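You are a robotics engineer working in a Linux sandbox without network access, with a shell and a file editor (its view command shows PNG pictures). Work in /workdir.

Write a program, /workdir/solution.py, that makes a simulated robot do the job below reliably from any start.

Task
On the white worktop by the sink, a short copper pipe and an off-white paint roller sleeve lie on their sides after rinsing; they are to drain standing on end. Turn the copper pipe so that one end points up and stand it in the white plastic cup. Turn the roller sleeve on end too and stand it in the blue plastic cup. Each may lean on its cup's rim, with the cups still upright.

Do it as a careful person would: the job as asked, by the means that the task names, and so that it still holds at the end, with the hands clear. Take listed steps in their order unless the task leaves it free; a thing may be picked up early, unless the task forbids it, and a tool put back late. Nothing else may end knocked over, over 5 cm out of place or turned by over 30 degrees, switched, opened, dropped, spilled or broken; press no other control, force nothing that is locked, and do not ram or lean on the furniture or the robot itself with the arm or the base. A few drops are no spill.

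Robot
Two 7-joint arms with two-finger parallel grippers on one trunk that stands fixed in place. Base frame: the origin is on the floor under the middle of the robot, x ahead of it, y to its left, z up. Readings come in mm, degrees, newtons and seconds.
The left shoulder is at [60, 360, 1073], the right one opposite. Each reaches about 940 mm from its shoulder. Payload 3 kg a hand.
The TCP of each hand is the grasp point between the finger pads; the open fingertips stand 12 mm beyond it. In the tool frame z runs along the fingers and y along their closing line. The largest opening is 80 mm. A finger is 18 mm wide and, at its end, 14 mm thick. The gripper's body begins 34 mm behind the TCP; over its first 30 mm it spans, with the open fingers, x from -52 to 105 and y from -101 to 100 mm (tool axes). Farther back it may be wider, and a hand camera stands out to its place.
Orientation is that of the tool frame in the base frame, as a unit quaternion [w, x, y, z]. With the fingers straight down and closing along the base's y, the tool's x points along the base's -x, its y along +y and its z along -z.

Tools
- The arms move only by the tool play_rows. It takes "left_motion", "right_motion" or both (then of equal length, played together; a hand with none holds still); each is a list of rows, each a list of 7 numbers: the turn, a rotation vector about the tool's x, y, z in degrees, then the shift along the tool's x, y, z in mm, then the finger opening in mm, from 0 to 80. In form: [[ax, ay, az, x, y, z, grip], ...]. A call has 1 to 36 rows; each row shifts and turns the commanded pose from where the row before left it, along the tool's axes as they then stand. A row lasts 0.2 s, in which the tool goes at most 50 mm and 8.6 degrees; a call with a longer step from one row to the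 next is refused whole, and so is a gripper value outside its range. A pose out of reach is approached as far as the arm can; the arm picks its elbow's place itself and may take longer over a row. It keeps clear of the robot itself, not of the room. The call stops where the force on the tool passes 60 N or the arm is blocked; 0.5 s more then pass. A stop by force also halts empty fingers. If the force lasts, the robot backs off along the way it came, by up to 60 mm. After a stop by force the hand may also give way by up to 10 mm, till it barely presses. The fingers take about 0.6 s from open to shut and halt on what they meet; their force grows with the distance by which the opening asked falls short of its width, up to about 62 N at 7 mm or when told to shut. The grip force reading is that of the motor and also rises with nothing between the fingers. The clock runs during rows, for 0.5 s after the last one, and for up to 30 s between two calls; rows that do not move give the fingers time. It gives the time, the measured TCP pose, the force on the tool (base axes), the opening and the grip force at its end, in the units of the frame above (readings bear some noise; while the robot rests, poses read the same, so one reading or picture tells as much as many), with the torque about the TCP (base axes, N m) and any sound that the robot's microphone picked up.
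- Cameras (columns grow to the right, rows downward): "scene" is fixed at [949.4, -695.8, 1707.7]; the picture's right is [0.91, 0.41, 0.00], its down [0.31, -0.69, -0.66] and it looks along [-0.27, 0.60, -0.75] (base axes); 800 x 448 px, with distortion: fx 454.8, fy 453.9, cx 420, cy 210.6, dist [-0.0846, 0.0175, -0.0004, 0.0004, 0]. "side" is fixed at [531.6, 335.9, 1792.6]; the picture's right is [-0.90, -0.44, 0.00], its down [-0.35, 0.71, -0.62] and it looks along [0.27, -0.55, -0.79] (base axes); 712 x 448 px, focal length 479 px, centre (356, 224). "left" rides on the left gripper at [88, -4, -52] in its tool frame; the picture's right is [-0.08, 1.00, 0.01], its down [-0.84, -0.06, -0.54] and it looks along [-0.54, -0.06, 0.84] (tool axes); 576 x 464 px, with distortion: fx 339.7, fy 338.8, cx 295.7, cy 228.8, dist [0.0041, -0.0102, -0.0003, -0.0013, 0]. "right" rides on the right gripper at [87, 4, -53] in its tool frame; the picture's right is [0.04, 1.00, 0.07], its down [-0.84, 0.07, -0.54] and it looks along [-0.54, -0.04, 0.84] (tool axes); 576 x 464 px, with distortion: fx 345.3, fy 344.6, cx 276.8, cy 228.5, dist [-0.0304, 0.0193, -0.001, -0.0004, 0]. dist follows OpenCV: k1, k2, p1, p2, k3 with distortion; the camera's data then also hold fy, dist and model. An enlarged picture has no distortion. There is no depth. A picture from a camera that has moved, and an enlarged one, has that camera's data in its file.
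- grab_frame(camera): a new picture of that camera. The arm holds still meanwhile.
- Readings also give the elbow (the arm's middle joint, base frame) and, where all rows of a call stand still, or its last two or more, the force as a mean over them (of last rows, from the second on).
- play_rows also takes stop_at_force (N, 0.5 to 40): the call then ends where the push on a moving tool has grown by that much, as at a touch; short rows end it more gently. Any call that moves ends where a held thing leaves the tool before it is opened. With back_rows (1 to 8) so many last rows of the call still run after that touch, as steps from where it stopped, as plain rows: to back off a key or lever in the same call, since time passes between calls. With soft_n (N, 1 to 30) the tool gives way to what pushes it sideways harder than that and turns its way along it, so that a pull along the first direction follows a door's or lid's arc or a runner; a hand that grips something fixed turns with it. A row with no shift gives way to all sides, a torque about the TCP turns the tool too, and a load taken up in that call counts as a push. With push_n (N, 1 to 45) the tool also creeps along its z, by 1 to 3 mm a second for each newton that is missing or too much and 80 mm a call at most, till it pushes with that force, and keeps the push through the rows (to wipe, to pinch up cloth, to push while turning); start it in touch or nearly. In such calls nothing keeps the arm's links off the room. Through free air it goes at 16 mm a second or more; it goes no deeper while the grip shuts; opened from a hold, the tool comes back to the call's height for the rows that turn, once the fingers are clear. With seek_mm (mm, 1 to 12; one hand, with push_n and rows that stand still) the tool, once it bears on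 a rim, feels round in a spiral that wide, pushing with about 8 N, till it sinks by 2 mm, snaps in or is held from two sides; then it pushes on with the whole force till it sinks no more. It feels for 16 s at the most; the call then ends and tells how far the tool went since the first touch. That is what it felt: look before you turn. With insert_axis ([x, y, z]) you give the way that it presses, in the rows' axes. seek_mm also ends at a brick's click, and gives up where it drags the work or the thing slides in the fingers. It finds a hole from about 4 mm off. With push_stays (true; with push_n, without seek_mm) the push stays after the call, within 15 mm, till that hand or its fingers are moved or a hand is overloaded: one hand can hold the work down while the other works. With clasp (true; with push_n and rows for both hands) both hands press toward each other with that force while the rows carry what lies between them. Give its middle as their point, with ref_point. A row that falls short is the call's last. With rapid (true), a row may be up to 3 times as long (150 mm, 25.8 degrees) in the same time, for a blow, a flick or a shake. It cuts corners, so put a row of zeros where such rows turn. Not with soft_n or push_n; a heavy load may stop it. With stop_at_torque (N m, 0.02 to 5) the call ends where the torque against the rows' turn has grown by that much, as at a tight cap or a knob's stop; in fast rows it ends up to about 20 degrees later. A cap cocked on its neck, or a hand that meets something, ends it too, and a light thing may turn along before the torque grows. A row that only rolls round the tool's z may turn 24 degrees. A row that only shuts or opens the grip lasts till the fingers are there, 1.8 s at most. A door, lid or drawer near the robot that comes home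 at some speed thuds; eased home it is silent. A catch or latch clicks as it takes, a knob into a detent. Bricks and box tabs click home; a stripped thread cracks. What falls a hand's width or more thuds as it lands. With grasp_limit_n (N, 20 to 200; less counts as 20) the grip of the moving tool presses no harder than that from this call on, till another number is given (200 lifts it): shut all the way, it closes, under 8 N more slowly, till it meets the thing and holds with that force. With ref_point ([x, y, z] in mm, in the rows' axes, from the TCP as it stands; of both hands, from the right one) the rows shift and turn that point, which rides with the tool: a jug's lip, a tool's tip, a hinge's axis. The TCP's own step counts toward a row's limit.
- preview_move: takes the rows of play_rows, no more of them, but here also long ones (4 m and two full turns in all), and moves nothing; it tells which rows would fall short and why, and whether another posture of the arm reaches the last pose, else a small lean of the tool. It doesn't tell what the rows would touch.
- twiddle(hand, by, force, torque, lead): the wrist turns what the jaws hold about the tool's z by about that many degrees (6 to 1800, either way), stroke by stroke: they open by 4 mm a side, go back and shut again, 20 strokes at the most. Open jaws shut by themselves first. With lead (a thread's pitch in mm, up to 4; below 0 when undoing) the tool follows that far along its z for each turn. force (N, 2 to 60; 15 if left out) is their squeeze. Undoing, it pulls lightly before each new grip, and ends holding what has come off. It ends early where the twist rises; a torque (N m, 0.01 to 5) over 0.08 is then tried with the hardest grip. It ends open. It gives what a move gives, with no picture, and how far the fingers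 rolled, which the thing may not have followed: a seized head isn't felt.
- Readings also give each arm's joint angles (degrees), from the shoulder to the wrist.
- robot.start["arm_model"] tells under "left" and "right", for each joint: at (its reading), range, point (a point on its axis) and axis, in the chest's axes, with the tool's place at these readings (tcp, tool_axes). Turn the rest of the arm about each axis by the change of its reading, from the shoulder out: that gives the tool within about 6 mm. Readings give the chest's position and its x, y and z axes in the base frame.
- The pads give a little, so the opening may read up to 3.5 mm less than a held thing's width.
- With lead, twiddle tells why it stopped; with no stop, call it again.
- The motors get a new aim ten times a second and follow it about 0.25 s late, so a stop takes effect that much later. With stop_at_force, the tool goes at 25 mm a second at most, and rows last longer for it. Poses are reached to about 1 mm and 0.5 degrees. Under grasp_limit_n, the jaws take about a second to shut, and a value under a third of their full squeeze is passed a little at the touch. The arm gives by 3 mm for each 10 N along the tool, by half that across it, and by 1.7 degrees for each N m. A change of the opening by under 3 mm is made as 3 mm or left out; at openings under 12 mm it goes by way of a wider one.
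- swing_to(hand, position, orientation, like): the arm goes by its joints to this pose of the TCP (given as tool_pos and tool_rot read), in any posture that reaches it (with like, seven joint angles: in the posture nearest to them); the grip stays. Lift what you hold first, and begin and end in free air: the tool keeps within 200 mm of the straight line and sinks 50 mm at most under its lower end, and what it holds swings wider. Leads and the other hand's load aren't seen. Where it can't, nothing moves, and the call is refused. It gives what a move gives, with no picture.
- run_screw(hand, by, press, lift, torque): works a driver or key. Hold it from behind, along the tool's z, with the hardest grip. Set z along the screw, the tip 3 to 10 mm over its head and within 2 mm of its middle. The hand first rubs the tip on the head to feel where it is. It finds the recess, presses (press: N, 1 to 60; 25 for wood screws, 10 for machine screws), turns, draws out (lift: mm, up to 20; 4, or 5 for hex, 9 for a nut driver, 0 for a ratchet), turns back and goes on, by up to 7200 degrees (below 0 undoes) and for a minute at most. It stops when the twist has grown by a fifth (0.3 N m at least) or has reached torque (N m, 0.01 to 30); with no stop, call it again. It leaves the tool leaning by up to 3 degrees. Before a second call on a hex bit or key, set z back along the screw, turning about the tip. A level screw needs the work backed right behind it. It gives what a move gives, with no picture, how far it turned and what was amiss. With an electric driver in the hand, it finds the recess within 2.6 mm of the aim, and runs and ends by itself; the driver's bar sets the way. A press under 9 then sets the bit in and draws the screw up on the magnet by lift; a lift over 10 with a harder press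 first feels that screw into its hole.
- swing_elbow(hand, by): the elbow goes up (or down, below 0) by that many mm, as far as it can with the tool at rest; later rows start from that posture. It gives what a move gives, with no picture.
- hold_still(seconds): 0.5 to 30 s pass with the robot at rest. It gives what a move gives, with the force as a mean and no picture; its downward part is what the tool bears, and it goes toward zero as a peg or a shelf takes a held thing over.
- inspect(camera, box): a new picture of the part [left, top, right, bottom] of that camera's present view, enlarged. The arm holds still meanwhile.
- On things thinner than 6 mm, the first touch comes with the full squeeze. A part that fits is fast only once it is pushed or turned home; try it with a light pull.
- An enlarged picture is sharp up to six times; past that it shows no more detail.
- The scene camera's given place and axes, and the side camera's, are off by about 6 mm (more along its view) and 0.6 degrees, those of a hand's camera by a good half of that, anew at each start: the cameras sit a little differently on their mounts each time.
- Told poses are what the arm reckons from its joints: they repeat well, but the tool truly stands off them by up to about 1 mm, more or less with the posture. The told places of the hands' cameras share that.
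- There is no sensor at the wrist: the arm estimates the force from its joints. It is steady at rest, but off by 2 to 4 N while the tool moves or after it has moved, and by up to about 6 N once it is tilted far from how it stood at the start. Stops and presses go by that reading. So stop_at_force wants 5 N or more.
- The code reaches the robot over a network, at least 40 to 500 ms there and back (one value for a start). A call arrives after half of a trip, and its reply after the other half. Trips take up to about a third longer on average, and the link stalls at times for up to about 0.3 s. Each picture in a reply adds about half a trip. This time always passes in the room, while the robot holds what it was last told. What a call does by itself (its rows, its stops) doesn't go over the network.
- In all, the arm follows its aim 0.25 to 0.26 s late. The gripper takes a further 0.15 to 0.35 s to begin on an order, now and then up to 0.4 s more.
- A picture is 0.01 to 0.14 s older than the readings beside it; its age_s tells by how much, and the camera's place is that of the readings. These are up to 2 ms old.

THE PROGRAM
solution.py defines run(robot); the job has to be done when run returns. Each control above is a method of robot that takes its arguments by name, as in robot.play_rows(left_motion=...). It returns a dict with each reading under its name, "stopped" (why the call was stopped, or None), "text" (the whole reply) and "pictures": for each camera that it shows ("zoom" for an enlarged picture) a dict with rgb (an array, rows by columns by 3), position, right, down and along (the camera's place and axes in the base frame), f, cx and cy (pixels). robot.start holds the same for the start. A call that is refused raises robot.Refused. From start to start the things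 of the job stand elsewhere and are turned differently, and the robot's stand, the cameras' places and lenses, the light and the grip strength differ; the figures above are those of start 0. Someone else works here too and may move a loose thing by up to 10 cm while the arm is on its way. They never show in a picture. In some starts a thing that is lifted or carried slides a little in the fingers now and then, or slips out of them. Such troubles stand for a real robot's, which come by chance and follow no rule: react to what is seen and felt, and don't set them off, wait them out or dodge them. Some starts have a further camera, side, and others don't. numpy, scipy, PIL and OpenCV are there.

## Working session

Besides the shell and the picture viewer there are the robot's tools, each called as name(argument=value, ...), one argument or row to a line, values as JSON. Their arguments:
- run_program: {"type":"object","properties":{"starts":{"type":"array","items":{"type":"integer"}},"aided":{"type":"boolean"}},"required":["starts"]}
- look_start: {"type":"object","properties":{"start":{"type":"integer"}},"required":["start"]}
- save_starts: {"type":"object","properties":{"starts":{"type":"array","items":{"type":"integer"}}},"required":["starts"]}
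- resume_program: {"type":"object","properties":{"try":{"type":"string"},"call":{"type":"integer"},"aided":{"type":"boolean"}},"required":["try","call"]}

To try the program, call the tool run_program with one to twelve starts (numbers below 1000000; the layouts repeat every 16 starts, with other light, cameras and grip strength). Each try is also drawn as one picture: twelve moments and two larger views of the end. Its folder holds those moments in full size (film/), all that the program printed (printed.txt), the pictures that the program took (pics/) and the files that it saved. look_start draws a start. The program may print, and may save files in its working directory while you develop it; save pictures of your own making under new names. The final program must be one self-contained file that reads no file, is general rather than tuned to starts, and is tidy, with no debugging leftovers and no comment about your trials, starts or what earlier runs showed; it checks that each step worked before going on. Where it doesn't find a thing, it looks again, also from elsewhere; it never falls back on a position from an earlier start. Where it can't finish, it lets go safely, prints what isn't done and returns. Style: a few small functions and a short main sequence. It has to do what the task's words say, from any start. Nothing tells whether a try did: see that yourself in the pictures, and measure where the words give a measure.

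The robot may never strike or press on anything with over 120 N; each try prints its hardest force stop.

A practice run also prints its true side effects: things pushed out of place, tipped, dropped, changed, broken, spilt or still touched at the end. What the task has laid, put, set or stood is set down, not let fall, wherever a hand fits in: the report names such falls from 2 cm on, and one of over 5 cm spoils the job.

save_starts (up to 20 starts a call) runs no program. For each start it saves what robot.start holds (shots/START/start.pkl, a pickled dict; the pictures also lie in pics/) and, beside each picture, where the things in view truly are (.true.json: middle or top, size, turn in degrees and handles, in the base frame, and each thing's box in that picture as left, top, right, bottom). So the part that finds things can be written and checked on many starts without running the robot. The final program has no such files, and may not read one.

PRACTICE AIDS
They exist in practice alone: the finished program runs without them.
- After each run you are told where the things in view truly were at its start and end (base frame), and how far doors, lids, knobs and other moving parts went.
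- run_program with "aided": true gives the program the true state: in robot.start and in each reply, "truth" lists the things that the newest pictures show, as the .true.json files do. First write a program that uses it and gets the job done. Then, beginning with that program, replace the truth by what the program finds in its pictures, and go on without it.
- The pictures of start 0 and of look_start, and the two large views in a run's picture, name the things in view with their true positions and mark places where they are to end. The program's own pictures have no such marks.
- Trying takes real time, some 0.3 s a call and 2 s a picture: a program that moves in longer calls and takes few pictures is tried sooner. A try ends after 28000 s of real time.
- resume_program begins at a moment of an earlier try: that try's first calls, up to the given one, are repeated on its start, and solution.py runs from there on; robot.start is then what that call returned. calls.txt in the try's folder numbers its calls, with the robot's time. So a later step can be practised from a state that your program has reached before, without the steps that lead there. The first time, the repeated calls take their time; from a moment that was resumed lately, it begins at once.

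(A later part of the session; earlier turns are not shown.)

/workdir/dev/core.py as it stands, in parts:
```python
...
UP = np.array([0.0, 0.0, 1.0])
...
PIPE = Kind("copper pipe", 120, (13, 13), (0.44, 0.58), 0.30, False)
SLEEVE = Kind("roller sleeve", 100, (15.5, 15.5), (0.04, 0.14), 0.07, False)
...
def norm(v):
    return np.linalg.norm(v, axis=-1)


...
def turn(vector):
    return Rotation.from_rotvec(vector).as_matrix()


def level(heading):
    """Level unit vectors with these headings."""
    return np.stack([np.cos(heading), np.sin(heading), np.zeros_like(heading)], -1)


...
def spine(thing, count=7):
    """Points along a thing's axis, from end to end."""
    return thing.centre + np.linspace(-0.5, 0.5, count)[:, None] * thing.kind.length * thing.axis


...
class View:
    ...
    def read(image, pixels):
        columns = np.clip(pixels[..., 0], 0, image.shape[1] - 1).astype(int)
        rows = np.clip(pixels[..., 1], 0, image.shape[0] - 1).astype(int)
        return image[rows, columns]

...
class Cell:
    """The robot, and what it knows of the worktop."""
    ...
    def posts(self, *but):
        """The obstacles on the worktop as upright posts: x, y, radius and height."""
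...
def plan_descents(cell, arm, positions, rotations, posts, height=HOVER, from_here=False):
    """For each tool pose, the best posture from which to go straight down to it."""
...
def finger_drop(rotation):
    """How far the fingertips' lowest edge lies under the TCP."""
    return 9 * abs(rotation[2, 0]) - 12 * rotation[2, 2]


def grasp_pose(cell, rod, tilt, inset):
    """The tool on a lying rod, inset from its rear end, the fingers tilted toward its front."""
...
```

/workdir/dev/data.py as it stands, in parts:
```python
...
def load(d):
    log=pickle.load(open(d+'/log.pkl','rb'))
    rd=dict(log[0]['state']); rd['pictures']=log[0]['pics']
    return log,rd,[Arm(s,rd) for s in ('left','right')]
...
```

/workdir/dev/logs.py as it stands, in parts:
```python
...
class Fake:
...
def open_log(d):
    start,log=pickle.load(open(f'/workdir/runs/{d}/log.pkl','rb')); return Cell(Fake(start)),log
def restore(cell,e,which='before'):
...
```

View /workdir/pics/a.png

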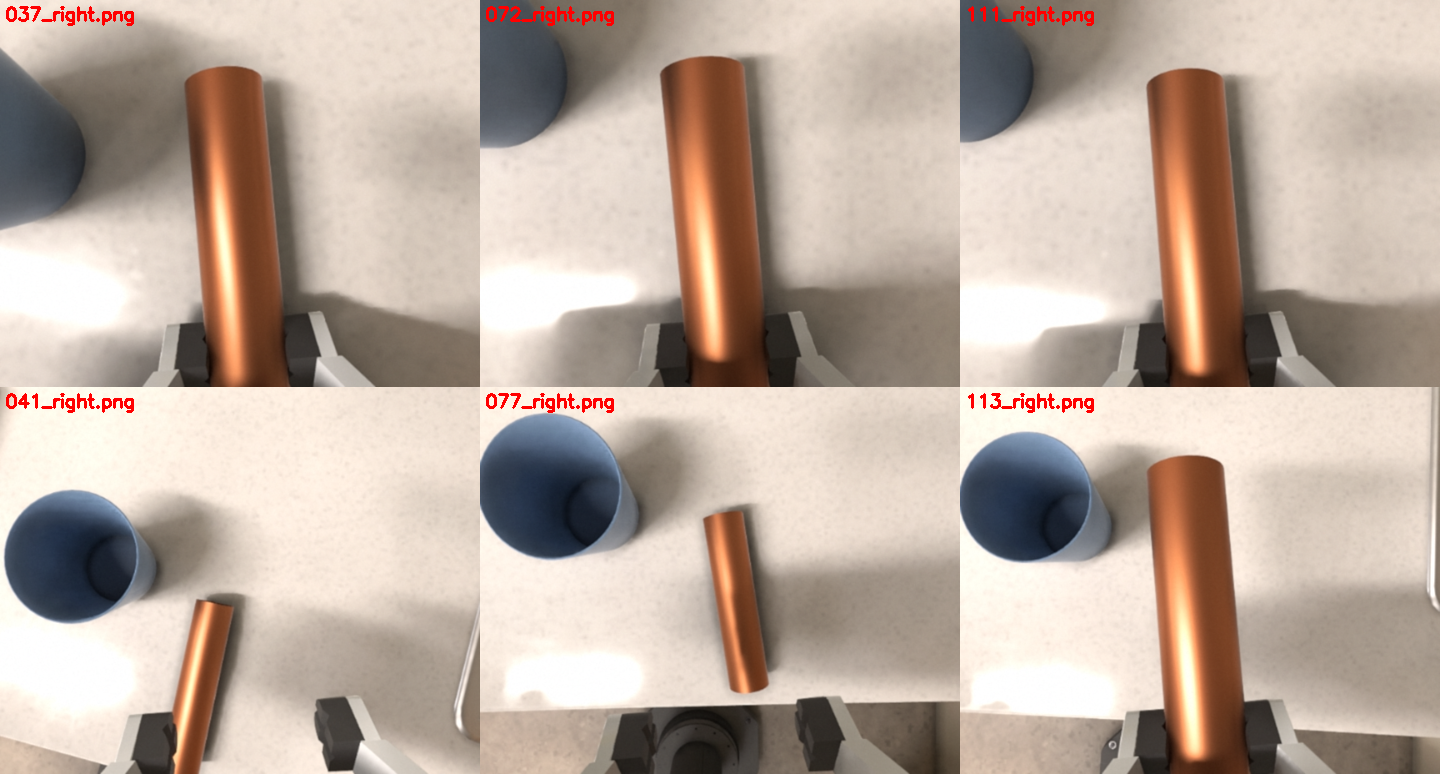

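run_program(
  starts=[11203,91206,131211,171202,211204,261205,371207,451208,531209,611213,721214,831215],
)

```text
start 11203: the program ran to its end; ended at 224 s after 121 calls; force stops 0; side effects: none; picture: runs/028_start11203/film.png
truly, at the start (base frame, mm): copper ferrule pipe middle [388.0, -600.0, 914.0], turned 178.0 degrees; white mixing cup middle [569.0, -878.0, 936.0], turned -172.0 degrees; mini roller sleeve middle [648.0, -375.0, 917.0], turned 51.0 degrees; blue mixing cup middle [476.0, -695.0, 936.0], turned -109.0 degrees
truly, at the end (base frame, mm): copper ferrule pipe middle [570.0, -878.0, 965.0], turned 42.0 degrees; white mixing cup middle [569.0, -877.0, 936.0], turned -172.0 degrees; mini roller sleeve middle [476.0, -695.0, 955.0], turned -68.0 degrees; blue mixing cup middle [476.0, -695.0, 936.0], turned -109.0 degrees
truly, parts that move: tap spout turns from 0 (shut) to 60 (open) degrees: 0 at the start, 0 to 0 on the way, 0 at the end; tap lever turns from 0 (shut) to 40 (open) degrees: -0 at the start, -0 to -0 on the way, -0 at the end; hide glue heater switch turns from 0 (shut) to 90 (open) degrees: 0 at the start, 0 to 0 on the way, 0 at the end; brush sink cupboard door turns from 0 (shut) to 94 (open) degrees: 0 at the start, 0 to 0 on the way, 0 at the end
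Setback: the copper pipe has moved
Done: the copper pipe stands in the white cup.
Done: the roller sleeve stands in the blue cup.

start 91206: the program ran to its end; ended at 210 s after 120 calls; force stops 0; side effects: none; picture: runs/028_start91206/film.png
truly, at the start (base frame, mm): copper ferrule pipe middle [440.0, -486.0, 914.0], turned -168.0 degrees; white mixing cup middle [611.0, -486.0, 936.0], turned 124.0 degrees; mini roller sleeve middle [570.0, -348.0, 917.0], turned 153.0 degrees; blue mixing cup middle [798.0, -506.0, 936.0], turned 119.0 degrees; copper hide glue kettle middle [754.0, -65.0, 881.0], turned 65.0 degrees
truly, at the end (base frame, mm): copper ferrule pipe middle [611.0, -485.0, 965.0], turned -164.0 degrees; white mixing cup middle [611.0, -485.0, 936.0], turned 124.0 degrees; mini roller sleeve middle [797.0, -506.0, 955.0], turned -145.0 degrees; blue mixing cup middle [800.0, -506.0, 936.0], turned 119.0 degrees; open soap paste tin middle [695.0, -414.0, 916.0], turned 113.0 degrees
truly, parts that move: brush sink cupboard door turns from 0 (shut) to 94 (open) degrees: 0 at the start, 0 to 0 on the way, 0 at the end; hide glue heater switch turns from 0 (shut) to 90 (open) degrees: 0 at the start, 0 to 0 on the way, 0 at the end
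Setback: the copper pipe has moved
Done: the copper pipe stands in the white cup.
Done: the roller sleeve stands in the blue cup.

start 131211: the program ran to its end; ended at 245 s after 145 calls; force stops 0; side effects: none; picture: runs/028_start131211/film.png
truly, at the start (base frame, mm): copper ferrule pipe middle [512.0, -495.0, 915.0], turned 68.0 degrees; white mixing cup middle [577.0, -833.0, 937.0], turned -158.0 degrees; mini roller sleeve middle [636.0, -367.0, 918.0], turned 12.0 degrees; blue mixing cup middle [871.0, -484.0, 937.0], turned 7.0 degrees
truly, at the end (base frame, mm): copper ferrule pipe middle [578.0, -835.0, 966.0], turned 75.0 degrees; white mixing cup middle [577.0, -833.0, 937.0], turned -158.0 degrees; mini roller sleeve middle [871.0, -484.0, 956.0], turned -68.0 degrees; blue mixing cup middle [870.0, -483.0, 937.0], turned 7.0 degrees
truly, parts that move: tap spout turns from 0 (shut) to 60 (open) degrees: 0 at the start, 0 to 0 on the way, 0 at the end; tap lever turns from 0 (shut) to 40 (open) degrees: -0 at the start, -0 to -0 on the way, -0 at the end; hide glue heater switch turns from 0 (shut) to 90 (open) degrees: 0 at the start, 0 to 0 on the way, 0 at the end
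Setback: the copper pipe has moved
Setback: the copper pipe slipped out of the fingers
Done: the copper pipe stands in the white cup.
Done: the roller sleeve stands in the blue cup.

start 171202: the program ran to its end; ended at 214 s after 117 calls; force stops 0; side effects: none; picture: runs/028_start171202/film.png
truly, at the start (base frame, mm): copper ferrule pipe middle [685.0, -84.0, 925.0], turned -160.0 degrees; white mixing cup middle [950.0, -98.0, 947.0], turned -132.0 degrees; mini roller sleeve middle [745.0, 160.0, 928.0], turned 180.0 degrees; blue mixing cup middle [697.0, 10.0, 947.0], turned 61.0 degrees; open soap paste tin middle [870.0, 235.0, 927.0], turned 138.0 degrees; copper hide glue kettle middle [628.0, 545.0, 892.0], turned 108.0 degrees; hide glue heater switch middle [756.0, 544.0, 890.0], turned to 0.0 degrees (shut 0.0, open 90.0)
truly, at the end (base frame, mm): copper ferrule pipe middle [950.0, -98.0, 976.0], turned -129.0 degrees; white mixing cup middle [949.0, -98.0, 947.0], turned -132.0 degrees; mini roller sleeve middle [696.0, 11.0, 966.0], turned 164.0 degrees; blue mixing cup middle [697.0, 10.0, 947.0], turned 61.0 degrees; green nest box roof middle [361.0, -765.0, 1119.0], turned to -0.0 degrees (shut 0.0, open 100.0); green nest box middle [362.0, -762.0, 1032.0], turned 178.0 degrees; red nest box roof middle [182.0, -764.0, 1119.0], turned to -0.0 degrees (shut 0.0, open 100.0); copper hide glue kettle middle [628.0, 545.0, 892.0], turned 108.0 degrees; red nest box middle [182.0, -762.0, 1032.0], turned 177.0 degrees
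truly, parts that move: hide glue heater switch turns from 0 (shut) to 90 (open) degrees: 0 at the start, 0 to 0 on the way, 0 at the end; green nest box roof turns from 0 (shut) to 100 (open) degrees: -0 at the start, -0 to -0 on the way, -0 at the end; red nest box roof turns from 0 (shut) to 100 (open) degrees: -0 at the start, -0 to -0 on the way, -0 at the end; brush sink cupboard door turns from 0 (shut) to 94 (open) degrees: 0 at the start, 0 to 0 on the way, 0 at the end; tap spout turns from 0 (shut) to 60 (open) degrees: 0 at the start, 0 to 0 on the way, 0 at the end
Done: the copper pipe stands in the white cup.
Done: the roller sleeve stands in the blue cup.

start 211204: the program ran to its end; ended at 225 s after 114 calls; force stops 0; side effects: none; picture: runs/028_start211204/film.png
truly, at the start (base frame, mm): copper ferrule pipe middle [668.0, -174.0, 931.0], turned 113.0 degrees; white mixing cup middle [842.0, -255.0, 953.0], turned 61.0 degrees; mini roller sleeve middle [693.0, 14.0, 934.0], turned 102.0 degrees; blue mixing cup middle [847.0, -26.0, 953.0], turned 72.0 degrees; open soap paste tin middle [798.0, 176.0, 933.0], turned -150.0 degrees
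truly, at the end (base frame, mm): copper ferrule pipe middle [844.0, -254.0, 982.0], turned 70.0 degrees; white mixing cup middle [842.0, -255.0, 953.0], turned 61.0 degrees; mini roller sleeve middle [847.0, -27.0, 972.0], turned -144.0 degrees; blue mixing cup middle [846.0, -26.0, 953.0], turned 72.0 degrees; green nest box roof middle [302.0, -800.0, 1125.0], turned to -0.0 degrees (shut 0.0, open 100.0); red toy tipper lorry rear axle middle [329.0, -805.0, 1297.0], turned to -0.0 degrees (shut 0.0, open 360.0); red toy tipper lorry tipping bed middle [310.0, -803.0, 1318.0], turned to -0.0 degrees (shut 0.0, open 50.0); red toy tipper lorry middle [281.0, -801.0, 1321.0], turned 176.0 degrees; green nest box middle [302.0, -798.0, 1038.0], turned 174.0 degrees; copper hide glue kettle middle [647.0, 491.0, 898.0], turned 106.0 degrees; red nest box roof middle [123.0, -789.0, 1125.0], turned to -0.0 degrees (shut 0.0, open 100.0)
truly, parts that move: green nest box roof turns from 0 (shut) to 100 (open) degrees: -0 at the start, -0 to -0 on the way, -0 at the end; red toy tipper lorry rear axle turns from 0 (shut) to 360 (open) degrees: -0 at the start, -0 to -0 on the way, -0 at the end; red toy tipper lorry tipping bed turns from 0 (shut) to 50 (open) degrees: -0 at the start, -0 to -0 on the way, -0 at the end; red nest box roof turns from 0 (shut) to 100 (open) degrees: -0 at the start, -0 to -0 on the way, -0 at the end; brush sink cupboard door turns from 0 (shut) to 94 (open) degrees: 0 at the start, 0 to 0 on the way, 0 at the end; tap spout turns from 0 (shut) to 60 (open) degrees: 0 at the start, 0 to 0 on the way, 0 at the end; red toy tipper lorry front axle turns from 0 (shut) to 360 (open) degrees: -0 at the start, -0 to -0 on the way, -0 at the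 end; blue toy tipper lorry rear axle turns from 0 (shut) to 360 (open) degrees: -0 at the start, -0 to -0 on the way, -0 at the end
Done: the copper pipe stands in the white cup.
Done: the roller sleeve stands in the blue cup.

start 261205: the program ran to its end; ended at 205 s after 108 calls; force stops 0; side effects: none; picture: runs/028_start261205/film.png
truly, at the start (base frame, mm): copper ferrule pipe middle [790.0, -242.0, 931.0], turned 116.0 degrees; white mixing cup middle [859.0, -61.0, 954.0], turned 179.0 degrees; mini roller sleeve middle [673.0, 5.0, 934.0], turned -4.0 degrees; blue mixing cup middle [900.0, 31.0, 954.0], turned -98.0 degrees
truly, at the end (base frame, mm): copper ferrule pipe middle [840.0, -158.0, 931.0], turned 115.0 degrees; white mixing cup middle [859.0, -61.0, 954.0], turned 179.0 degrees; mini roller sleeve middle [896.0, 31.0, 972.0], turned -32.0 degrees; blue mixing cup middle [901.0, 30.0, 954.0], turned -98.0 degrees; measuring jug middle [620.0, 572.0, 923.0], turned -56.0 degrees; copper hide glue kettle middle [642.0, 420.0, 899.0], turned 107.0 degrees; green nest box roof middle [248.0, -854.0, 1125.0], turned to -0.0 degrees (shut 0.0, open 100.0)
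truly, parts that move: green nest box roof turns from 0 (shut) to 100 (open) degrees: -0 at the start, -0 to -0 on the way, -0 at the end; hide glue heater switch turns from 0 (shut) to 90 (open) degrees: 0 at the start, 0 to 0 on the way, 0 at the end
Setback: the copper pipe has moved
Setback: no hand can get at the copper pipe
Setback: no hand can get at the copper pipe
Setback: no hand can get at the copper pipe
Setback: no hand can get at the copper pipe
Setback: no hand can get at the copper pipe
Setback: no hand can get at the copper pipe
Setback: no hand can get at the copper pipe
Setback: no hand can get at the copper pipe
Setback: no hand can get at the copper pipe
Not done: the copper pipe is not seen to stand in the white cup.
Done: the roller sleeve stands in the blue cup.

start 371207: the program ran to its end; ended at 246 s after 129 calls; force stops 0; side effects: none; picture: runs/028_start371207/film.png
truly, at the start (base frame, mm): copper ferrule pipe middle [683.0, -3.0, 927.0], turned -147.0 degrees; white mixing cup middle [936.0, -94.0, 949.0], turned -56.0 degrees; mini roller sleeve middle [672.0, 113.0, 930.0], turned -57.0 degrees; blue mixing cup middle [907.0, 295.0, 949.0], turned 94.0 degrees; copper hide glue kettle middle [582.0, 542.0, 894.0], turned 118.0 degrees; open soap paste tin middle [791.0, 251.0, 929.0], turned 174.0 degrees
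truly, at the end (base frame, mm): copper ferrule pipe middle [936.0, -93.0, 978.0], turned -37.0 degrees; white mixing cup middle [936.0, -94.0, 949.0], turned -56.0 degrees; mini roller sleeve middle [907.0, 295.0, 968.0], turned -72.0 degrees; blue mixing cup middle [907.0, 295.0, 949.0], turned 94.0 degrees; green nest box roof middle [434.0, -786.0, 1121.0], turned to -0.0 degrees (shut 0.0, open 100.0); red toy tipper lorry tipping bed middle [443.0, -788.0, 1314.0], turned to -0.0 degrees (shut 0.0, open 50.0); red toy tipper lorry middle [414.0, -791.0, 1317.0], turned -175.0 degrees; copper hide glue kettle middle [582.0, 542.0, 894.0], turned 118.0 degrees; green nest box middle [434.0, -784.0, 1034.0], turned -176.0 degrees; red nest box roof middle [256.0, -807.0, 1136.0], turned to 14.1 degrees (shut 0.0, open 100.0); measuring jug middle [601.0, 688.0, 919.0], turned -72.0 degrees; red nest box middle [255.0, -801.0, 1034.0], turned -177.0 degrees; hide glue heater switch middle [695.0, 556.0, 892.0], turned to 0.0 degrees (shut 0.0, open 90.0)
truly, parts that move: red toy tipper lorry tipping bed turns from 0 (shut) to 50 (open) degrees: -0 at the start, -0 to -0 on the way, -0 at the end; hide glue heater switch turns from 0 (shut) to 90 (open) degrees: 0 at the start, 0 to 0 on the way, 0 at the end; brush sink cupboard door turns from 0 (shut) to 94 (open) degrees: 0 at the start, 0 to 0 on the way, 0 at the end; tap spout turns from 0 (shut) to 60 (open) degrees: 0 at the start, 0 to 0 on the way, 0 at the end; green nest box roof turns from 0 (shut) to 100 (open) degrees: -0 at the start, -0 to -0 on the way, -0 at the end; red toy tipper lorry rear axle turns from 0 (shut) to 360 (open) degrees: -0 at the start, -0 to -0 on the way, -0 at the end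; red toy tipper lorry front axle turns from 0 (shut) to 360 (open) degrees: -0 at the start, -0 to -0 on the way, -0 at the end; red nest box roof turns from 0 (shut) to 100 (open) degrees: 14.1 at the start, 14.1 to 14.1 on the way, 14.1 at the end
Setback: the copper pipe has moved
Done: the copper pipe stands in the white cup.
Done: the roller sleeve stands in the blue cup.

start 451208: the program ran to its end; ended at 213 s after 114 calls; force stops 0; side effects: none; picture: runs/028_start451208/film.png
truly, at the start (base frame, mm): copper ferrule pipe middle [722.0, -148.0, 923.0], turned 51.0 degrees; white mixing cup middle [708.0, 53.0, 945.0], turned -89.0 degrees; mini roller sleeve middle [650.0, 177.0, 926.0], turned 25.0 degrees; blue mixing cup middle [867.0, 74.0, 945.0], turned 75.0 degrees; open soap paste tin middle [775.0, 274.0, 925.0], turned -158.0 degrees; copper hide glue kettle middle [579.0, 547.0, 890.0], turned 112.0 degrees
truly, at the end (base frame, mm): copper ferrule pipe middle [708.0, 53.0, 974.0], turned 101.0 degrees; white mixing cup middle [709.0, 53.0, 945.0], turned -89.0 degrees; mini roller sleeve middle [867.0, 74.0, 964.0], turned -99.0 degrees; blue mixing cup middle [868.0, 74.0, 945.0], turned 75.0 degrees; green nest box roof middle [369.0, -769.0, 1117.0], turned to -0.0 degrees (shut 0.0, open 100.0); green nest box middle [369.0, -766.0, 1030.0], turned -179.0 degrees; copper hide glue kettle middle [579.0, 547.0, 890.0], turned 112.0 degrees; red nest box roof middle [189.0, -777.0, 1117.0], turned to -0.0 degrees (shut 0.0, open 100.0); red nest box middle [189.0, -774.0, 1030.0], turned 180.0 degrees; hide glue heater switch middle [703.0, 557.0, 888.0], turned to 0.0 degrees (shut 0.0, open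 90.0); measuring jug middle [595.0, 737.0, 915.0], turned -73.0 degrees
truly, parts that move: red nest box roof turns from 0 (shut) to 100 (open) degrees: -0 at the start, -0 to -0 on the way, -0 at the end; hide glue heater switch turns from 0 (shut) to 90 (open) degrees: 0 at the start, 0 to 0 on the way, 0 at the end; green nest box roof turns from 0 (shut) to 100 (open) degrees: -0 at the start, -0 to -0 on the way, -0 at the end; brush sink cupboard door turns from 0 (shut) to 94 (open) degrees: 0 at the start, 0 to 0 on the way, 0 at the end
Done: the copper pipe stands in the white cup.
Done: the roller sleeve stands in the blue cup.

start 531209: the program ran to its end; ended at 299 s after 147 calls; force stops 0; side effects: none; picture: runs/028_start531209/film.png
truly, at the start (base frame, mm): copper ferrule pipe middle [710.0, -86.0, 924.0], turned 3.0 degrees; white mixing cup middle [781.0, -216.0, 946.0], turned 172.0 degrees; mini roller sleeve middle [678.0, 122.0, 926.0], turned 144.0 degrees; blue mixing cup middle [789.0, 78.0, 946.0], turned 164.0 degrees; open soap paste tin middle [800.0, 218.0, 926.0], turned -159.0 degrees
truly, at the end (base frame, mm): copper ferrule pipe middle [782.0, -215.0, 975.0], turned 6.0 degrees; white mixing cup middle [780.0, -215.0, 946.0], turned 172.0 degrees; mini roller sleeve middle [791.0, 79.0, 965.0], turned -110.0 degrees; blue mixing cup middle [789.0, 79.0, 946.0], turned 164.0 degrees; green nest box roof middle [359.0, -795.0, 1118.0], turned to -0.0 degrees (shut 0.0, open 100.0); red toy tipper lorry rear axle middle [387.0, -797.0, 1290.0], turned to -0.0 degrees (shut 0.0, open 360.0); red toy tipper lorry tipping bed middle [368.0, -798.0, 1311.0], turned to -0.0 degrees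 (shut 0.0, open 50.0); red toy tipper lorry middle [339.0, -798.0, 1313.0], turned -179.0 degrees; red toy tipper lorry front axle middle [291.0, -799.0, 1290.0], turned to -0.0 degrees (shut 0.0, open 360.0); green nest box middle [359.0, -793.0, 1031.0], turned 179.0 degrees; copper hide glue kettle middle [608.0, 534.0, 891.0], turned 111.0 degrees; red nest box roof middle [179.0, -799.0, 1118.0], turned to -0.0 degrees (shut 0.0, open 100.0); blue toy tipper lorry rear axle middle [187.0, -801.0, 1290.0], turned to -0.0 degrees (shut 0.0, open 360.0); blue toy tipper lorry tipping bed middle [168.0, -801.0, 1311.0], turned to -0.0 degrees (shut 0.0, open 50.0); hide glue heater switch middle [725.0, 522.0, 889.0], turned to 0.0 degrees (shut 0.0, open 90.0); red nest box middle [179.0, -796.0, 1031.0], turned 178.0 degrees
truly, parts that move: green nest box roof turns from 0 (shut) to 100 (open) degrees: -0 at the start, -0 to -0 on the way, -0 at the end; red toy tipper lorry rear axle turns from 0 (shut) to 360 (open) degrees: -0 at the start, -0 to -0 on the way, -0 at the end; red nest box roof turns from 0 (shut) to 100 (open) degrees: -0 at the start, -0 to -0 on the way, -0 at the end; hide glue heater switch turns from 0 (shut) to 90 (open) degrees: 0 at the start, 0 to 0 on the way, 0 at the end; brush sink cupboard door turns from 0 (shut) to 94 (open) degrees: 0 at the start, 0 to 0 on the way, 0 at the end; red toy tipper lorry tipping bed turns from 0 (shut) to 50 (open) degrees: -0 at the start, -0 to -0 on the way, -0 at the end; red toy tipper lorry front axle turns from 0 (shut) to 360 (open) degrees: -0 at the start, -0 to -0 on the way, -0 at the end; blue toy tipper lorry tipping bed turns from 0 (shut) to 50 (open) degrees: -0 at the start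, -0 to -0 on the way, -0 at the end
Setback: the copper pipe slipped out of the fingers
Done: the copper pipe stands in the white cup.
Done: the roller sleeve stands in the blue cup.

start 611213: the program ran to its end; ended at 257 s after 114 calls; force stops 0; side effects: none; picture: runs/028_start611213/film.png
truly, at the start (base frame, mm): copper ferrule pipe middle [600.0, -164.0, 926.0], turned -179.0 degrees; white mixing cup middle [965.0, -352.0, 948.0], turned -30.0 degrees; mini roller sleeve middle [640.0, 31.0, 929.0], turned 12.0 degrees; blue mixing cup middle [798.0, -67.0, 948.0], turned -9.0 degrees
truly, at the end (base frame, mm): copper ferrule pipe middle [967.0, -351.0, 977.0], turned -67.0 degrees; white mixing cup middle [965.0, -352.0, 948.0], turned -30.0 degrees; mini roller sleeve middle [798.0, -68.0, 967.0], turned -125.0 degrees; blue mixing cup middle [798.0, -67.0, 948.0], turned -9.0 degrees; copper hide glue kettle middle [598.0, 434.0, 893.0], turned 103.0 degrees; measuring jug middle [664.0, 540.0, 917.0], turned -119.0 degrees; green nest box roof middle [251.0, -855.0, 1120.0], turned to -0.0 degrees (shut 0.0, open 100.0); red toy tipper lorry tipping bed middle [260.0, -858.0, 1313.0], turned to -0.0 degrees (shut 0.0, open 50.0); hide glue heater switch middle [720.0, 430.0, 891.0], turned to 0.0 degrees (shut 0.0, open 90.0); red toy tipper lorry middle [231.0, -856.0, 1316.0], turned 176.0 degrees
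truly, parts that move: green nest box roof turns from 0 (shut) to 100 (open) degrees: -0 at the start, -0 to -0 on the way, -0 at the end; red toy tipper lorry rear axle turns from 0 (shut) to 360 (open) degrees: -0 at the start, -0 to -0 on the way, -0 at the end; red toy tipper lorry tipping bed turns from 0 (shut) to 50 (open) degrees: -0 at the start, -0 to -0 on the way, -0 at the end; hide glue heater switch turns from 0 (shut) to 90 (open) degrees: 0 at the start, 0 to 0 on the way, 0 at the end; brush sink cupboard door turns from 0 (shut) to 94 (open) degrees: 0 at the start, 0 to 0 on the way, 0 at the end; tap spout turns from 0 (shut) to 60 (open) degrees: 0 at the start, 0 to 0 on the way, 0 at the end; tap lever turns from 0 (shut) to 40 (open) degrees: -0 at the start, -0 to -0 on the way, -0 at the end
Done: the copper pipe stands in the white cup.
Done: the roller sleeve stands in the blue cup.

start 721214: the program ran to its end; ended at 214 s after 113 calls; force stops 0; side effects: none; picture: runs/028_start721214/film.png
truly, at the start (base frame, mm): copper ferrule pipe middle [748.0, -77.0, 921.0], turned 159.0 degrees; white mixing cup middle [871.0, -225.0, 943.0], turned 137.0 degrees; mini roller sleeve middle [732.0, 53.0, 924.0], turned 128.0 degrees; blue mixing cup middle [912.0, -19.0, 943.0], turned -178.0 degrees; copper hide glue kettle middle [649.0, 461.0, 889.0], turned 110.0 degrees
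truly, at the end (base frame, mm): copper ferrule pipe middle [871.0, -226.0, 972.0], turned 148.0 degrees; white mixing cup middle [871.0, -224.0, 943.0], turned 137.0 degrees; mini roller sleeve middle [911.0, -20.0, 962.0], turned -132.0 degrees; blue mixing cup middle [911.0, -19.0, 943.0], turned -178.0 degrees; green nest box roof middle [294.0, -841.0, 1136.0], turned to 19.8 degrees (shut 0.0, open 100.0); copper hide glue kettle middle [649.0, 461.0, 889.0], turned 110.0 degrees; green nest box middle [295.0, -832.0, 1028.0], turned 174.0 degrees; measuring jug middle [726.0, 587.0, 913.0], turned -131.0 degrees
truly, parts that move: green nest box roof turns from 0 (shut) to 100 (open) degrees: 19.8 at the start, 19.8 to 19.8 on the way, 19.8 at the end; brush sink cupboard door turns from 0 (shut) to 94 (open) degrees: 0 at the start, 0 to 0 on the way, 0 at the end; tap spout turns from 0 (shut) to 60 (open) degrees: 0 at the start, 0 to 0 on the way, 0 at the end; hide glue heater switch turns from 0 (shut) to 90 (open) degrees: 0 at the start, 0 to 0 on the way, 0 at the end
Done: the copper pipe stands in the white cup.
Done: the roller sleeve stands in the blue cup.

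start 831215: the program ran to its end; ended at 268 s after 152 calls; force stops 0; side effects: none; picture: runs/028_start831215/film.png
truly, at the start (base frame, mm): copper ferrule pipe middle [833.0, -278.0, 925.0], turned 4.0 degrees; white mixing cup middle [953.0, -317.0, 947.0], turned 53.0 degrees; mini roller sleeve middle [716.0, 21.0, 927.0], turned 47.0 degrees; blue mixing cup middle [895.0, -48.0, 947.0], turned 70.0 degrees
truly, at the end (base frame, mm): copper ferrule pipe middle [951.0, -318.0, 976.0], turned -99.0 degrees; white mixing cup middle [952.0, -318.0, 947.0], turned 53.0 degrees; mini roller sleeve middle [894.0, -48.0, 966.0], turned -51.0 degrees; blue mixing cup middle [894.0, -47.0, 947.0], turned 70.0 degrees; green nest box roof middle [266.0, -833.0, 1119.0], turned to -0.0 degrees (shut 0.0, open 100.0); green nest box middle [266.0, -830.0, 1032.0], turned 171.0 degrees; copper hide glue kettle middle [697.0, 428.0, 892.0], turned 101.0 degrees
truly, parts that move: green nest box roof turns from 0 (shut) to 100 (open) degrees: -0 at the start, -0 to -0 on the way, -0 at the end; tap spout turns from 0 (shut) to 60 (open) degrees: 0 at the start, 0 to 0 on the way, 0 at the end; tap lever turns from 0 (shut) to 40 (open) degrees: -0 at the start, -0 to -0 on the way, -0 at the end; brush sink cupboard door turns from 0 (shut) to 94 (open) degrees: 0 at the start, 0 to 0 on the way, 0 at the end; hide glue heater switch turns from 0 (shut) to 90 (open) degrees: 0 at the start, 0 to 0 on the way, 0 at the end
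Setback: the copper pipe has moved
Setback: the roller sleeve is not gripped at the intended place
Done: the copper pipe stands in the white cup.
Done: the roller sleeve stands in the blue cup.
```

View /workdir/runs/028_start261205/film.png

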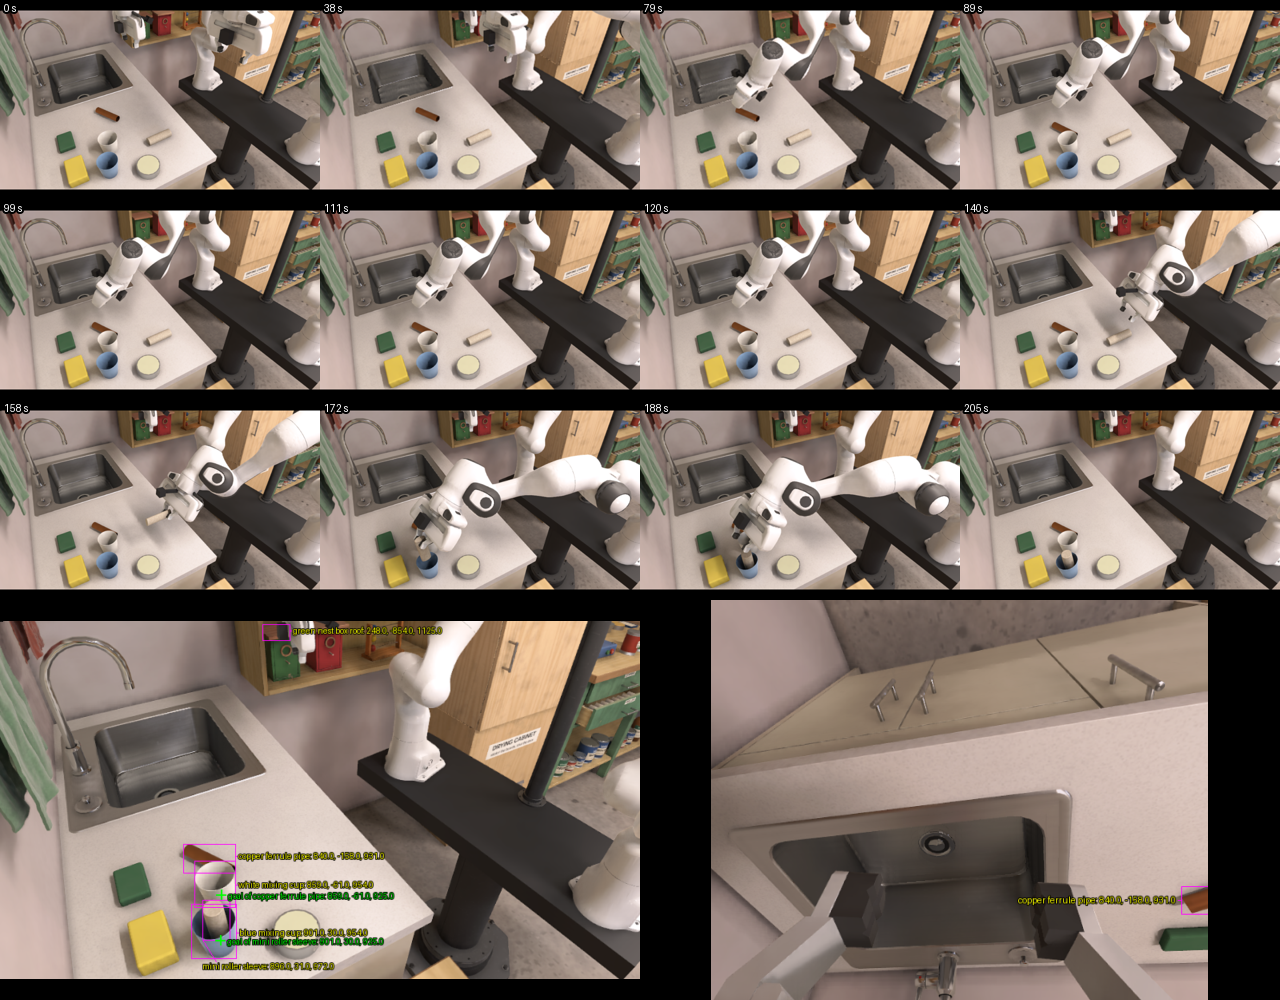

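```bash
cd /workdir && for f in 12 13 14 17 19; do echo "== t$f"; head -c 1500 dev/t$f.py; done; ls runs/028_start831215/pics | grep png | grep -v "scene\|side" | tr '\n' ' '
```

```text
== t12
exec(open('/workdir/dev/logs.py').read())
for run,looks in (('019_start19',(8,9,11,12,14,15,21,22,23)),):
    cell,log=open_log(run)
    for i in looks:
        v=restore(cell,log[i]); k=WHITE_CUP
        tr=np.array(log[i]['truth'][k.name]['centre'])
        known=cell.things[k]
        vs=cell.views_of(v,k)
        f0=settle(vs,known,5); ft=settle(vs,known._replace(centre=np.append(tr[:2],cell.resting(k))),5); fm=cell.search(v,k,known.centre,132,5)
        sh=lambda fs:' '.join(f'{f.view.name[:2]}:{f.match:.2f}/{f.seen:.2f}/{norm((f.thing.centre-tr)[:2]):.0f}' for f in fs)+f' S{support(fs):.2f}'
        print(run,i,'known',sh(f0),'| true',sh(ft),'| search',sh(fm))
== t13
exec(open('/workdir/dev/logs.py').read())
cell,log=open_log('019_start19')
for i in (0,2,3):
    v=restore(cell,log[i],'after'); arm=cell.arms[1]
    rod=cell.things[PIPE]; rod=rod._replace(axis=rod.axis*np.sign(rod.axis@arm.pose[1][:,0]))
    [p]=plan_grasps(cell,arm,PIPE,[rod],40,19,from_here=True)
    print(i,p.score,p.position,arm.pose[0],np.degrees(arm.joints),p.joints is not None and np.degrees(p.joints))
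print(np.degrees(arm.low),np.degrees(arm.high))
== t14
exec(open('/workdir/dev/logs.py').read())
for run in sys.argv[1:]:
    cell,log=open_log(run); o={}
    for i,e in enumerate(log):
        for v in restore(cell,e):
            if v.name not in('left','right'): continue
            r,g,b=np.log(v.picture['rgb'].astype(np.float32)+10).transpose(2,0,1); t=cv2.GaussianBlur(np.dstack([r-g,(r+g)/2-b]),(0,0),1.2)
            px=v.project(disc(cell.middle,240,12,cell.top)); ok=v.read(v.free,px)>0
            m=(t-v.tint)[0,0]
            o.setdefault(v.name,[]).append(f'{i}:{ok.sum()}({100*m[0]:.0f},{100*m[1]:.0f})')
    for k in o: print(run,k,' '.join(o[k]))
== t17
exec(open('/workdir/dev/logs.py').read())
def skewed(rod,inset,skew):
    axis=turn(np.radians(skew)*UP)@rod.axis
    return rod._replace(centre=rod.centre+(rod.kind.length/2-inset)*(axis-rod.axis),axis=axis)
for run in ('020_start10','020_start15'):
    cell,log=open_log(run); restore(cell,log[-1],'after'); rod=cell.things[PIPE]; print(run,rod.centre,rod.axis)
    ends=[rod,rod._replace(axis=-rod.axis)]
    for arm in cell.arms:
      for inset in (13,60):
        for sk in (0,20,30,45):
            print(arm.side,inset,sk,[round(max(-99,best(plan_grasps(cell,arm,PIPE,[skewed(r,inset,s) for r in ends for s in (-sk,sk)],tilt,inset)).score)) for tilt in (0,15,30,40,50,60)])
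== t19
# how often is a lying rod wrongly confirmed at an empty place?
exec(open('/workdir/dev/logs.py').read())
from multiprocessing import Pool
def job(run):
    cell,log=open_log(run); out=[]; rng=np.random.default_rng(1); restore(cell,log[-1])
    for i,e in enumerate(log):
        v=restore(cell,e,'after')
        for k in (PIPE,SLEEVE):
            if k in cell.things and not cell.stands(k):
                known=cell.things[k]; vs=cell.views_of(v,k)
                for _ in range(2):
                    f=settle(vs,known._replace(centre=known.centre+rng.uniform(50,100)*level(rng.uniform(0,6.28))),5)
                    out.append((k==PIPE,support(f,.17)>0.02,support(f,.17)>0,max(x.match for x in f)>.21))
    return out
runs=[d[len('/workdir/runs/'):] for d in sorted(glob.glob('/workdir/runs/01[57]_*'))]
with Pool(2) as p: R=np.array(sum(p.map(job,runs),[]))
for k in (1,0): print(k,(R[:,0]==k).sum(),R[R[:,0]==k].sum(0))
000_left.png 000_right.png 001_left.png 002_right.png 008_left.png 011_left.png 015_right.png 017_right.png 024_right.png 028_right.png 032_right.png 038_right.png 042_right.png 051_right.png 054_right.png 062_right.png 067_right.png 072_right.png 082_right.png 089_right.png 093_right.png 102_right.png 105_right.png 110_right.png 114_right.png 123_right.png 125_right.png 132_right.png 137_right.png 142_right.png 152_right.png 158_left.png 162_right.png 
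```

```bash
cd /workdir && cat > dev/t24.py <<'E'
# moves made by the other person in the logs; one compact scene per layout
exec(open('/workdir/dev/logs.py').read())
scenes={}
for d in sorted(glob.glob('/workdir/runs/*/log.pkl')):
    run=d.split('/')[-2]
    if int(run[:3])<14 or run[:3] in('018','019','020'): continue
    try: start,log=pickle.load(open(d,'rb'))
    except Exception as e: continue
    n=int(run.split('start')[1])
    for name in ('copper pipe','roller sleeve','blue cup','white cup'):
        for a,b in zip(log,log[1:]):
            if name in a['truth'] and name in b['truth'] and not any(a['loads']) and not any(b['loads']):
                dd=np.array(b['truth'][name]['centre'])-a['truth'][name]['centre']
                if norm(dd)>25: print(run,name,dd[:2].round(),round(norm(dd)),round(b['truth'][name]['yaw']-a['truth'][name]['yaw']))
    if log and 'shapes' in log[0]:
        e={**log[0],'pics':[]}; st={**start,'pictures':{k:{a:b for a,b in v.items() if a!='rgb'} for k,v in start['pictures'].items()}}
        scenes[n%16]=(st,e)
print(sorted(scenes)); pickle.dump(scenes,open('/workdir/dev/scenes.pkl','wb'))
E
python3 dev/t24.py
```

```text
014_start16 copper pipe [-50. -16.] 52 0
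014_start18 copper pipe [ 60. -48.] 77 0
014_start20 copper pipe [-69.  68.] 97 0
014_start20 copper pipe [-48.  76.] 90 13
014_start20 copper pipe [39. 27.] 47 4
014_start20 copper pipe [-117.   26.] 120 -4
014_start22 copper pipe [-47.  43.] 64 -1
014_start23 copper pipe [ 48. -25.] 54 -1
015_start26 copper pipe [ 97. -17.] 98 1
015_start27 copper pipe [-39.  47.] 61 -1
015_start28 copper pipe [59. -2.] 59 0
017_start31 copper pipe [45. 33.] 56 1
017_start34 copper pipe [-69. -52.] 86 0
017_start35 copper pipe [25. 48.] 54 1
024_start16008 copper pipe [ 77. -28.] 82 -1
025_start104 copper pipe [73.  7.] 73 0
025_start106 copper pipe [58. 39.] 70 2
025_start109 copper pipe [ -8. -62.] 63 358
025_start110 blue cup [-46. -43.] 63 0
025_start112 roller sleeve [ 22. 104.] 106 7
[0, 1, 2, 3, 5, 8, 9, 10, 11, 12, 13, 14, 15]
```

```bash
cd /workdir && sed -i "s/ or run\[:3\] in('018','019','020'): continue/: continue/; s/if log and 'shapes' in log\[0\]:/if log and ('shapes' in log[0] or n%16 not in scenes):/" dev/t24.py && python3 dev/t24.py | tail -1 && cat > dev/scenes.py <<'E'
exec(open('/workdir/dev/logs.py').read())
from multiprocessing import Pool
SC=pickle.load(open('/workdir/dev/scenes.pkl','rb'))
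def scene(n):
    st,e=SC[n]; cell=Cell(Fake(st)); restore(cell,e,'before'); return cell
def moved(cell,kind,count,seed,any_yaw=False):
    rng=np.random.default_rng(seed); rod=cell.things[kind]; posts=np.array(cell.posts(kind)); out=[]
    while len(out)<count:
        r=rod._replace(centre=rod.centre+rng.uniform(50,100)*level(rng.uniform(0,6.28)),axis=level(rng.uniform(0,6.28)) if any_yaw else rod.axis)
        if (norm(spine(r)[:,None,:2]-posts[:,:2])-posts[:,2]).min()>r.kind.radii[0]: out.append(r)
    return out
E
cat > dev/t25.py <<'E'
exec(open('/workdir/dev/scenes.py').read())
def pose(cell,rod,tilt,inset,skew,lean):
    p,R=grasp_pose(cell,rod,tilt,inset)
    R=turn(np.radians(skew)*UP)@turn(np.radians(lean)*rod.axis)@R
    p[2]=cell.top+finger_drop(R)+2+34*abs(R[2,1]); return p,R
def score(cell,kind,rods,fam):
    S=np.full((len(fam),len(rods)),-99.)
    for arm in cell.arms:
        for j,f in enumerate(fam):
            P,R=zip(*[pose(cell,r._replace(axis=s*r.axis),*f) for r in rods for s in (1,-1)])
            S[j]=np.maximum(S[j],np.reshape([p.score for p in plan_descents(cell,arm,np.array(P),np.array(R),cell.posts(kind))],(-1,2)).max(1))
    return S
def job(n):
    cell=scene(n); out=[]
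    for kind,anyyaw,c in ((PIPE,0,40),(PIPE,1,40),(SLEEVE,1,20)):
        rods=moved(cell,kind,c,n,anyyaw)
        s=score(cell,kind,rods,[(t,i,0,0) for t in (-15,0,15,30,45) for i in (13,kind.length/2)]).max(0)
        out.append([(kind.name,r.centre,r.axis,x) for r,x in zip(rods,s)])
    print(n,[(sum(x[3]<-25 for x in o),sum(x[3]<0 for x in o)) for o in out],flush=True); return out
if __name__=='__main__' and sys.argv[0].endswith('t25.py'):
    with Pool(2) as p: pickle.dump(p.map(job,sorted(SC),1),open('/workdir/dev/moved.pkl','wb'))
E
time python3 dev/t25.py | sed 's/np.int64//g'
```

```text
[0, 1, 2, 3, 4, 5, 6, 7, 8, 9, 10, 11, 12, 13, 14, 15]
0 [((0), (0)), ((1), (1)), ((0), (0))]
1 [((0), (0)), ((0), (0)), ((0), (0))]
2 [((0), (1)), ((1), (1)), ((0), (0))]
3 [((0), (0)), ((0), (0)), ((0), (0))]
5 [((2), (4)), ((1), (1)), ((0), (0))]
4 [((0), (0)), ((0), (0)), ((0), (0))]
6 [((0), (0)), ((0), (0)), ((0), (0))]
7 [((0), (0)), ((0), (0)), ((0), (0))]
8 [((0), (0)), ((0), (0)), ((0), (1))]
9 [((0), (0)), ((0), (2)), ((0), (0))]
10 [((0), (0)), ((2), (2)), ((0), (1))]
11 [((0), (0)), ((0), (0)), ((0), (0))]
12 [((0), (0)), ((0), (0)), ((1), (1))]
13 [((0), (0)), ((0), (0)), ((0), (0))]
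14 [((0), (0)), ((0), (2)), ((0), (0))]
15 [((0), (0)), ((2), (2)), ((0), (0))]
real	2m44.652s
user	5m12.806s
sys	0m4.806s
```

```bash
cd /workdir && cat > dev/t26.py <<'E'
exec(open('/workdir/dev/t25.py').read())
M=pickle.load(open('/workdir/dev/moved.pkl','rb'))
cases=[(n,BY[k],c,a) for n,o in enumerate(M) for l in o for k,c,a,s in l if s<-10]
cases+=[(5,PIPE,np.array([840,-158,931.]),level(np.radians(115)))]
for run in ('020_start10','020_start15'):
    cell,log=open_log(run); c,a=log[-1]['after'][PIPE.name]; cases.append((int(run[9:]),PIPE,c,a))
pickle.dump([(n,k.name,c,a) for n,k,c,a in cases],open('/workdir/dev/hard.pkl','wb'))
def job(case):
    n,kind,c,a=case; cell=scene(n); rod=cell.things[kind]._replace(centre=c,axis=a); o=f'{n} {kind.name[:2]} {c[:2].round()} {np.degrees(np.arctan2(a[1],a[0]))%180:.0f}: '
    T=(-30,-22,-15,-7,0,7,15,22,30,37,45,52); I=(13,35,kind.length/2,kind.length-35,kind.length-13)
    T2=(-30,-15,0,15,30,45); I2=(13,kind.length/2,kind.length-13)
    for nm,fam in (('fine',[(t,i,0,0) for t in T for i in I]),('sk20',[(t,i,s,0) for t in T2 for i in I2 for s in (-20,20)]),('le10',[(t,i,0,s) for t in T2 for i in I2 for s in (-10,10)]),('le17',[(t,i,0,s) for t in T2 for i in I2 for s in (-17,17)]),('le30',[(t,i,0,s) for t in T2 for i in I2 for s in (-30,30)])):
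        s=score(cell,kind,[rod],fam)[:,0]; o+=f'{nm} {s.max():.0f} {tuple(int(x) for x in fam[s.argmax()][:2])} | '
    return o
with Pool(2) as p:
    for o in p.imap(job,cases): print(o,flush=True)
E
time python3 dev/t26.py
```

```text
0 co [ 856. -164.] 96: fine -99 (-30, 13) | sk20 24 (30, 60) | le10 26 (-15, 107) | le17 30 (0, 13) | le30 18 (0, 107) | 
2 co [753. -29.] 38: fine -30 (-30, 107) | sk20 -0 (-15, 107) | le10 6 (0, 13) | le17 13 (15, 13) | le30 13 (-15, 13) | 
5 co [ 875. -207.] 116: fine -73 (52, 13) | sk20 17 (30, 60) | le10 26 (30, 60) | le17 29 (15, 60) | le30 18 (0, 107) | 
5 co [ 882. -233.] 116: fine -16 (45, 35) | sk20 27 (30, 60) | le10 27 (15, 13) | le17 30 (15, 13) | le30 18 (0, 107) | 
5 co [ 841. -170.] 116: fine 16 (37, 107) | sk20 21 (15, 107) | le10 28 (30, 107) | le17 30 (15, 107) | le30 18 (0, 60) | 
5 co [ 839. -168.] 146: fine 8 (22, 107) | sk20 14 (45, 13) | le10 25 (15, 107) | le17 30 (-15, 13) | le30 18 (0, 13) | 
9 co [779. -13.] 163: fine -8 (37, 13) | sk20 13 (-15, 107) | le10 6 (45, 13) | le17 16 (30, 13) | le30 17 (0, 60) | 
10 co [ 818. -105.] 84: fine 15 (-22, 13) | sk20 12 (45, 13) | le10 20 (30, 107) | le17 22 (30, 107) | le30 18 (0, 107) | 
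10 co [ 845. -166.] 111: fine -48 (52, 13) | sk20 28 (30, 13) | le10 28 (15, 13) | le17 29 (15, 13) | le30 18 (0, 107) | 
10 ro [743.  53.] 152: fine -23 (0, 87) | sk20 -15 (-15, 13) | le10 -24 (0, 87) | le17 -8 (-15, 13) | le30 9 (-15, 13) | 
12 ro [800.  68.] 68: fine -22 (-30, 35) | sk20 28 (30, 87) | le10 29 (0, 13) | le17 30 (0, 50) | le30 18 (0, 87) | 
14 co [ 821. -119.] 124: fine 10 (22, 107) | sk20 27 (30, 13) | le10 18 (15, 107) | le17 24 (15, 13) | le30 18 (0, 107) | 
15 co [ 913. -224.] 45: fine -26 (52, 13) | sk20 12 (-30, 107) | le10 -19 (-15, 107) | le17 10 (-15, 107) | le30 16 (-15, 60) | 
15 co [ 853. -355.] 88: fine -3 (52, 85) | sk20 29 (30, 60) | le10 30 (0, 13) | le17 30 (0, 13) | le30 18 (0, 107) | 
5 co [ 840. -158.] 115: fine 9 (37, 107) | sk20 18 (15, 107) | le10 28 (30, 107) | le17 30 (15, 107) | le30 18 (0, 60) | 
10 co [952. -50.] 69: fine -99 (-30, 13) | sk20 -99 (-30, 13) | le10 -99 (-30, 13) | le17 -99 (-30, 13) | le30 -45 (-30, 107) | 
15 co [ 898. -179.] 97: fine -99 (-30, 13) | sk20 -99 (-30, 13) | le10 -99 (-30, 13) | le17 -99 (-30, 13) | le30 18 (0, 60) | 
real	1m14.968s
user	2m20.757s
sys	0m0.194s
```

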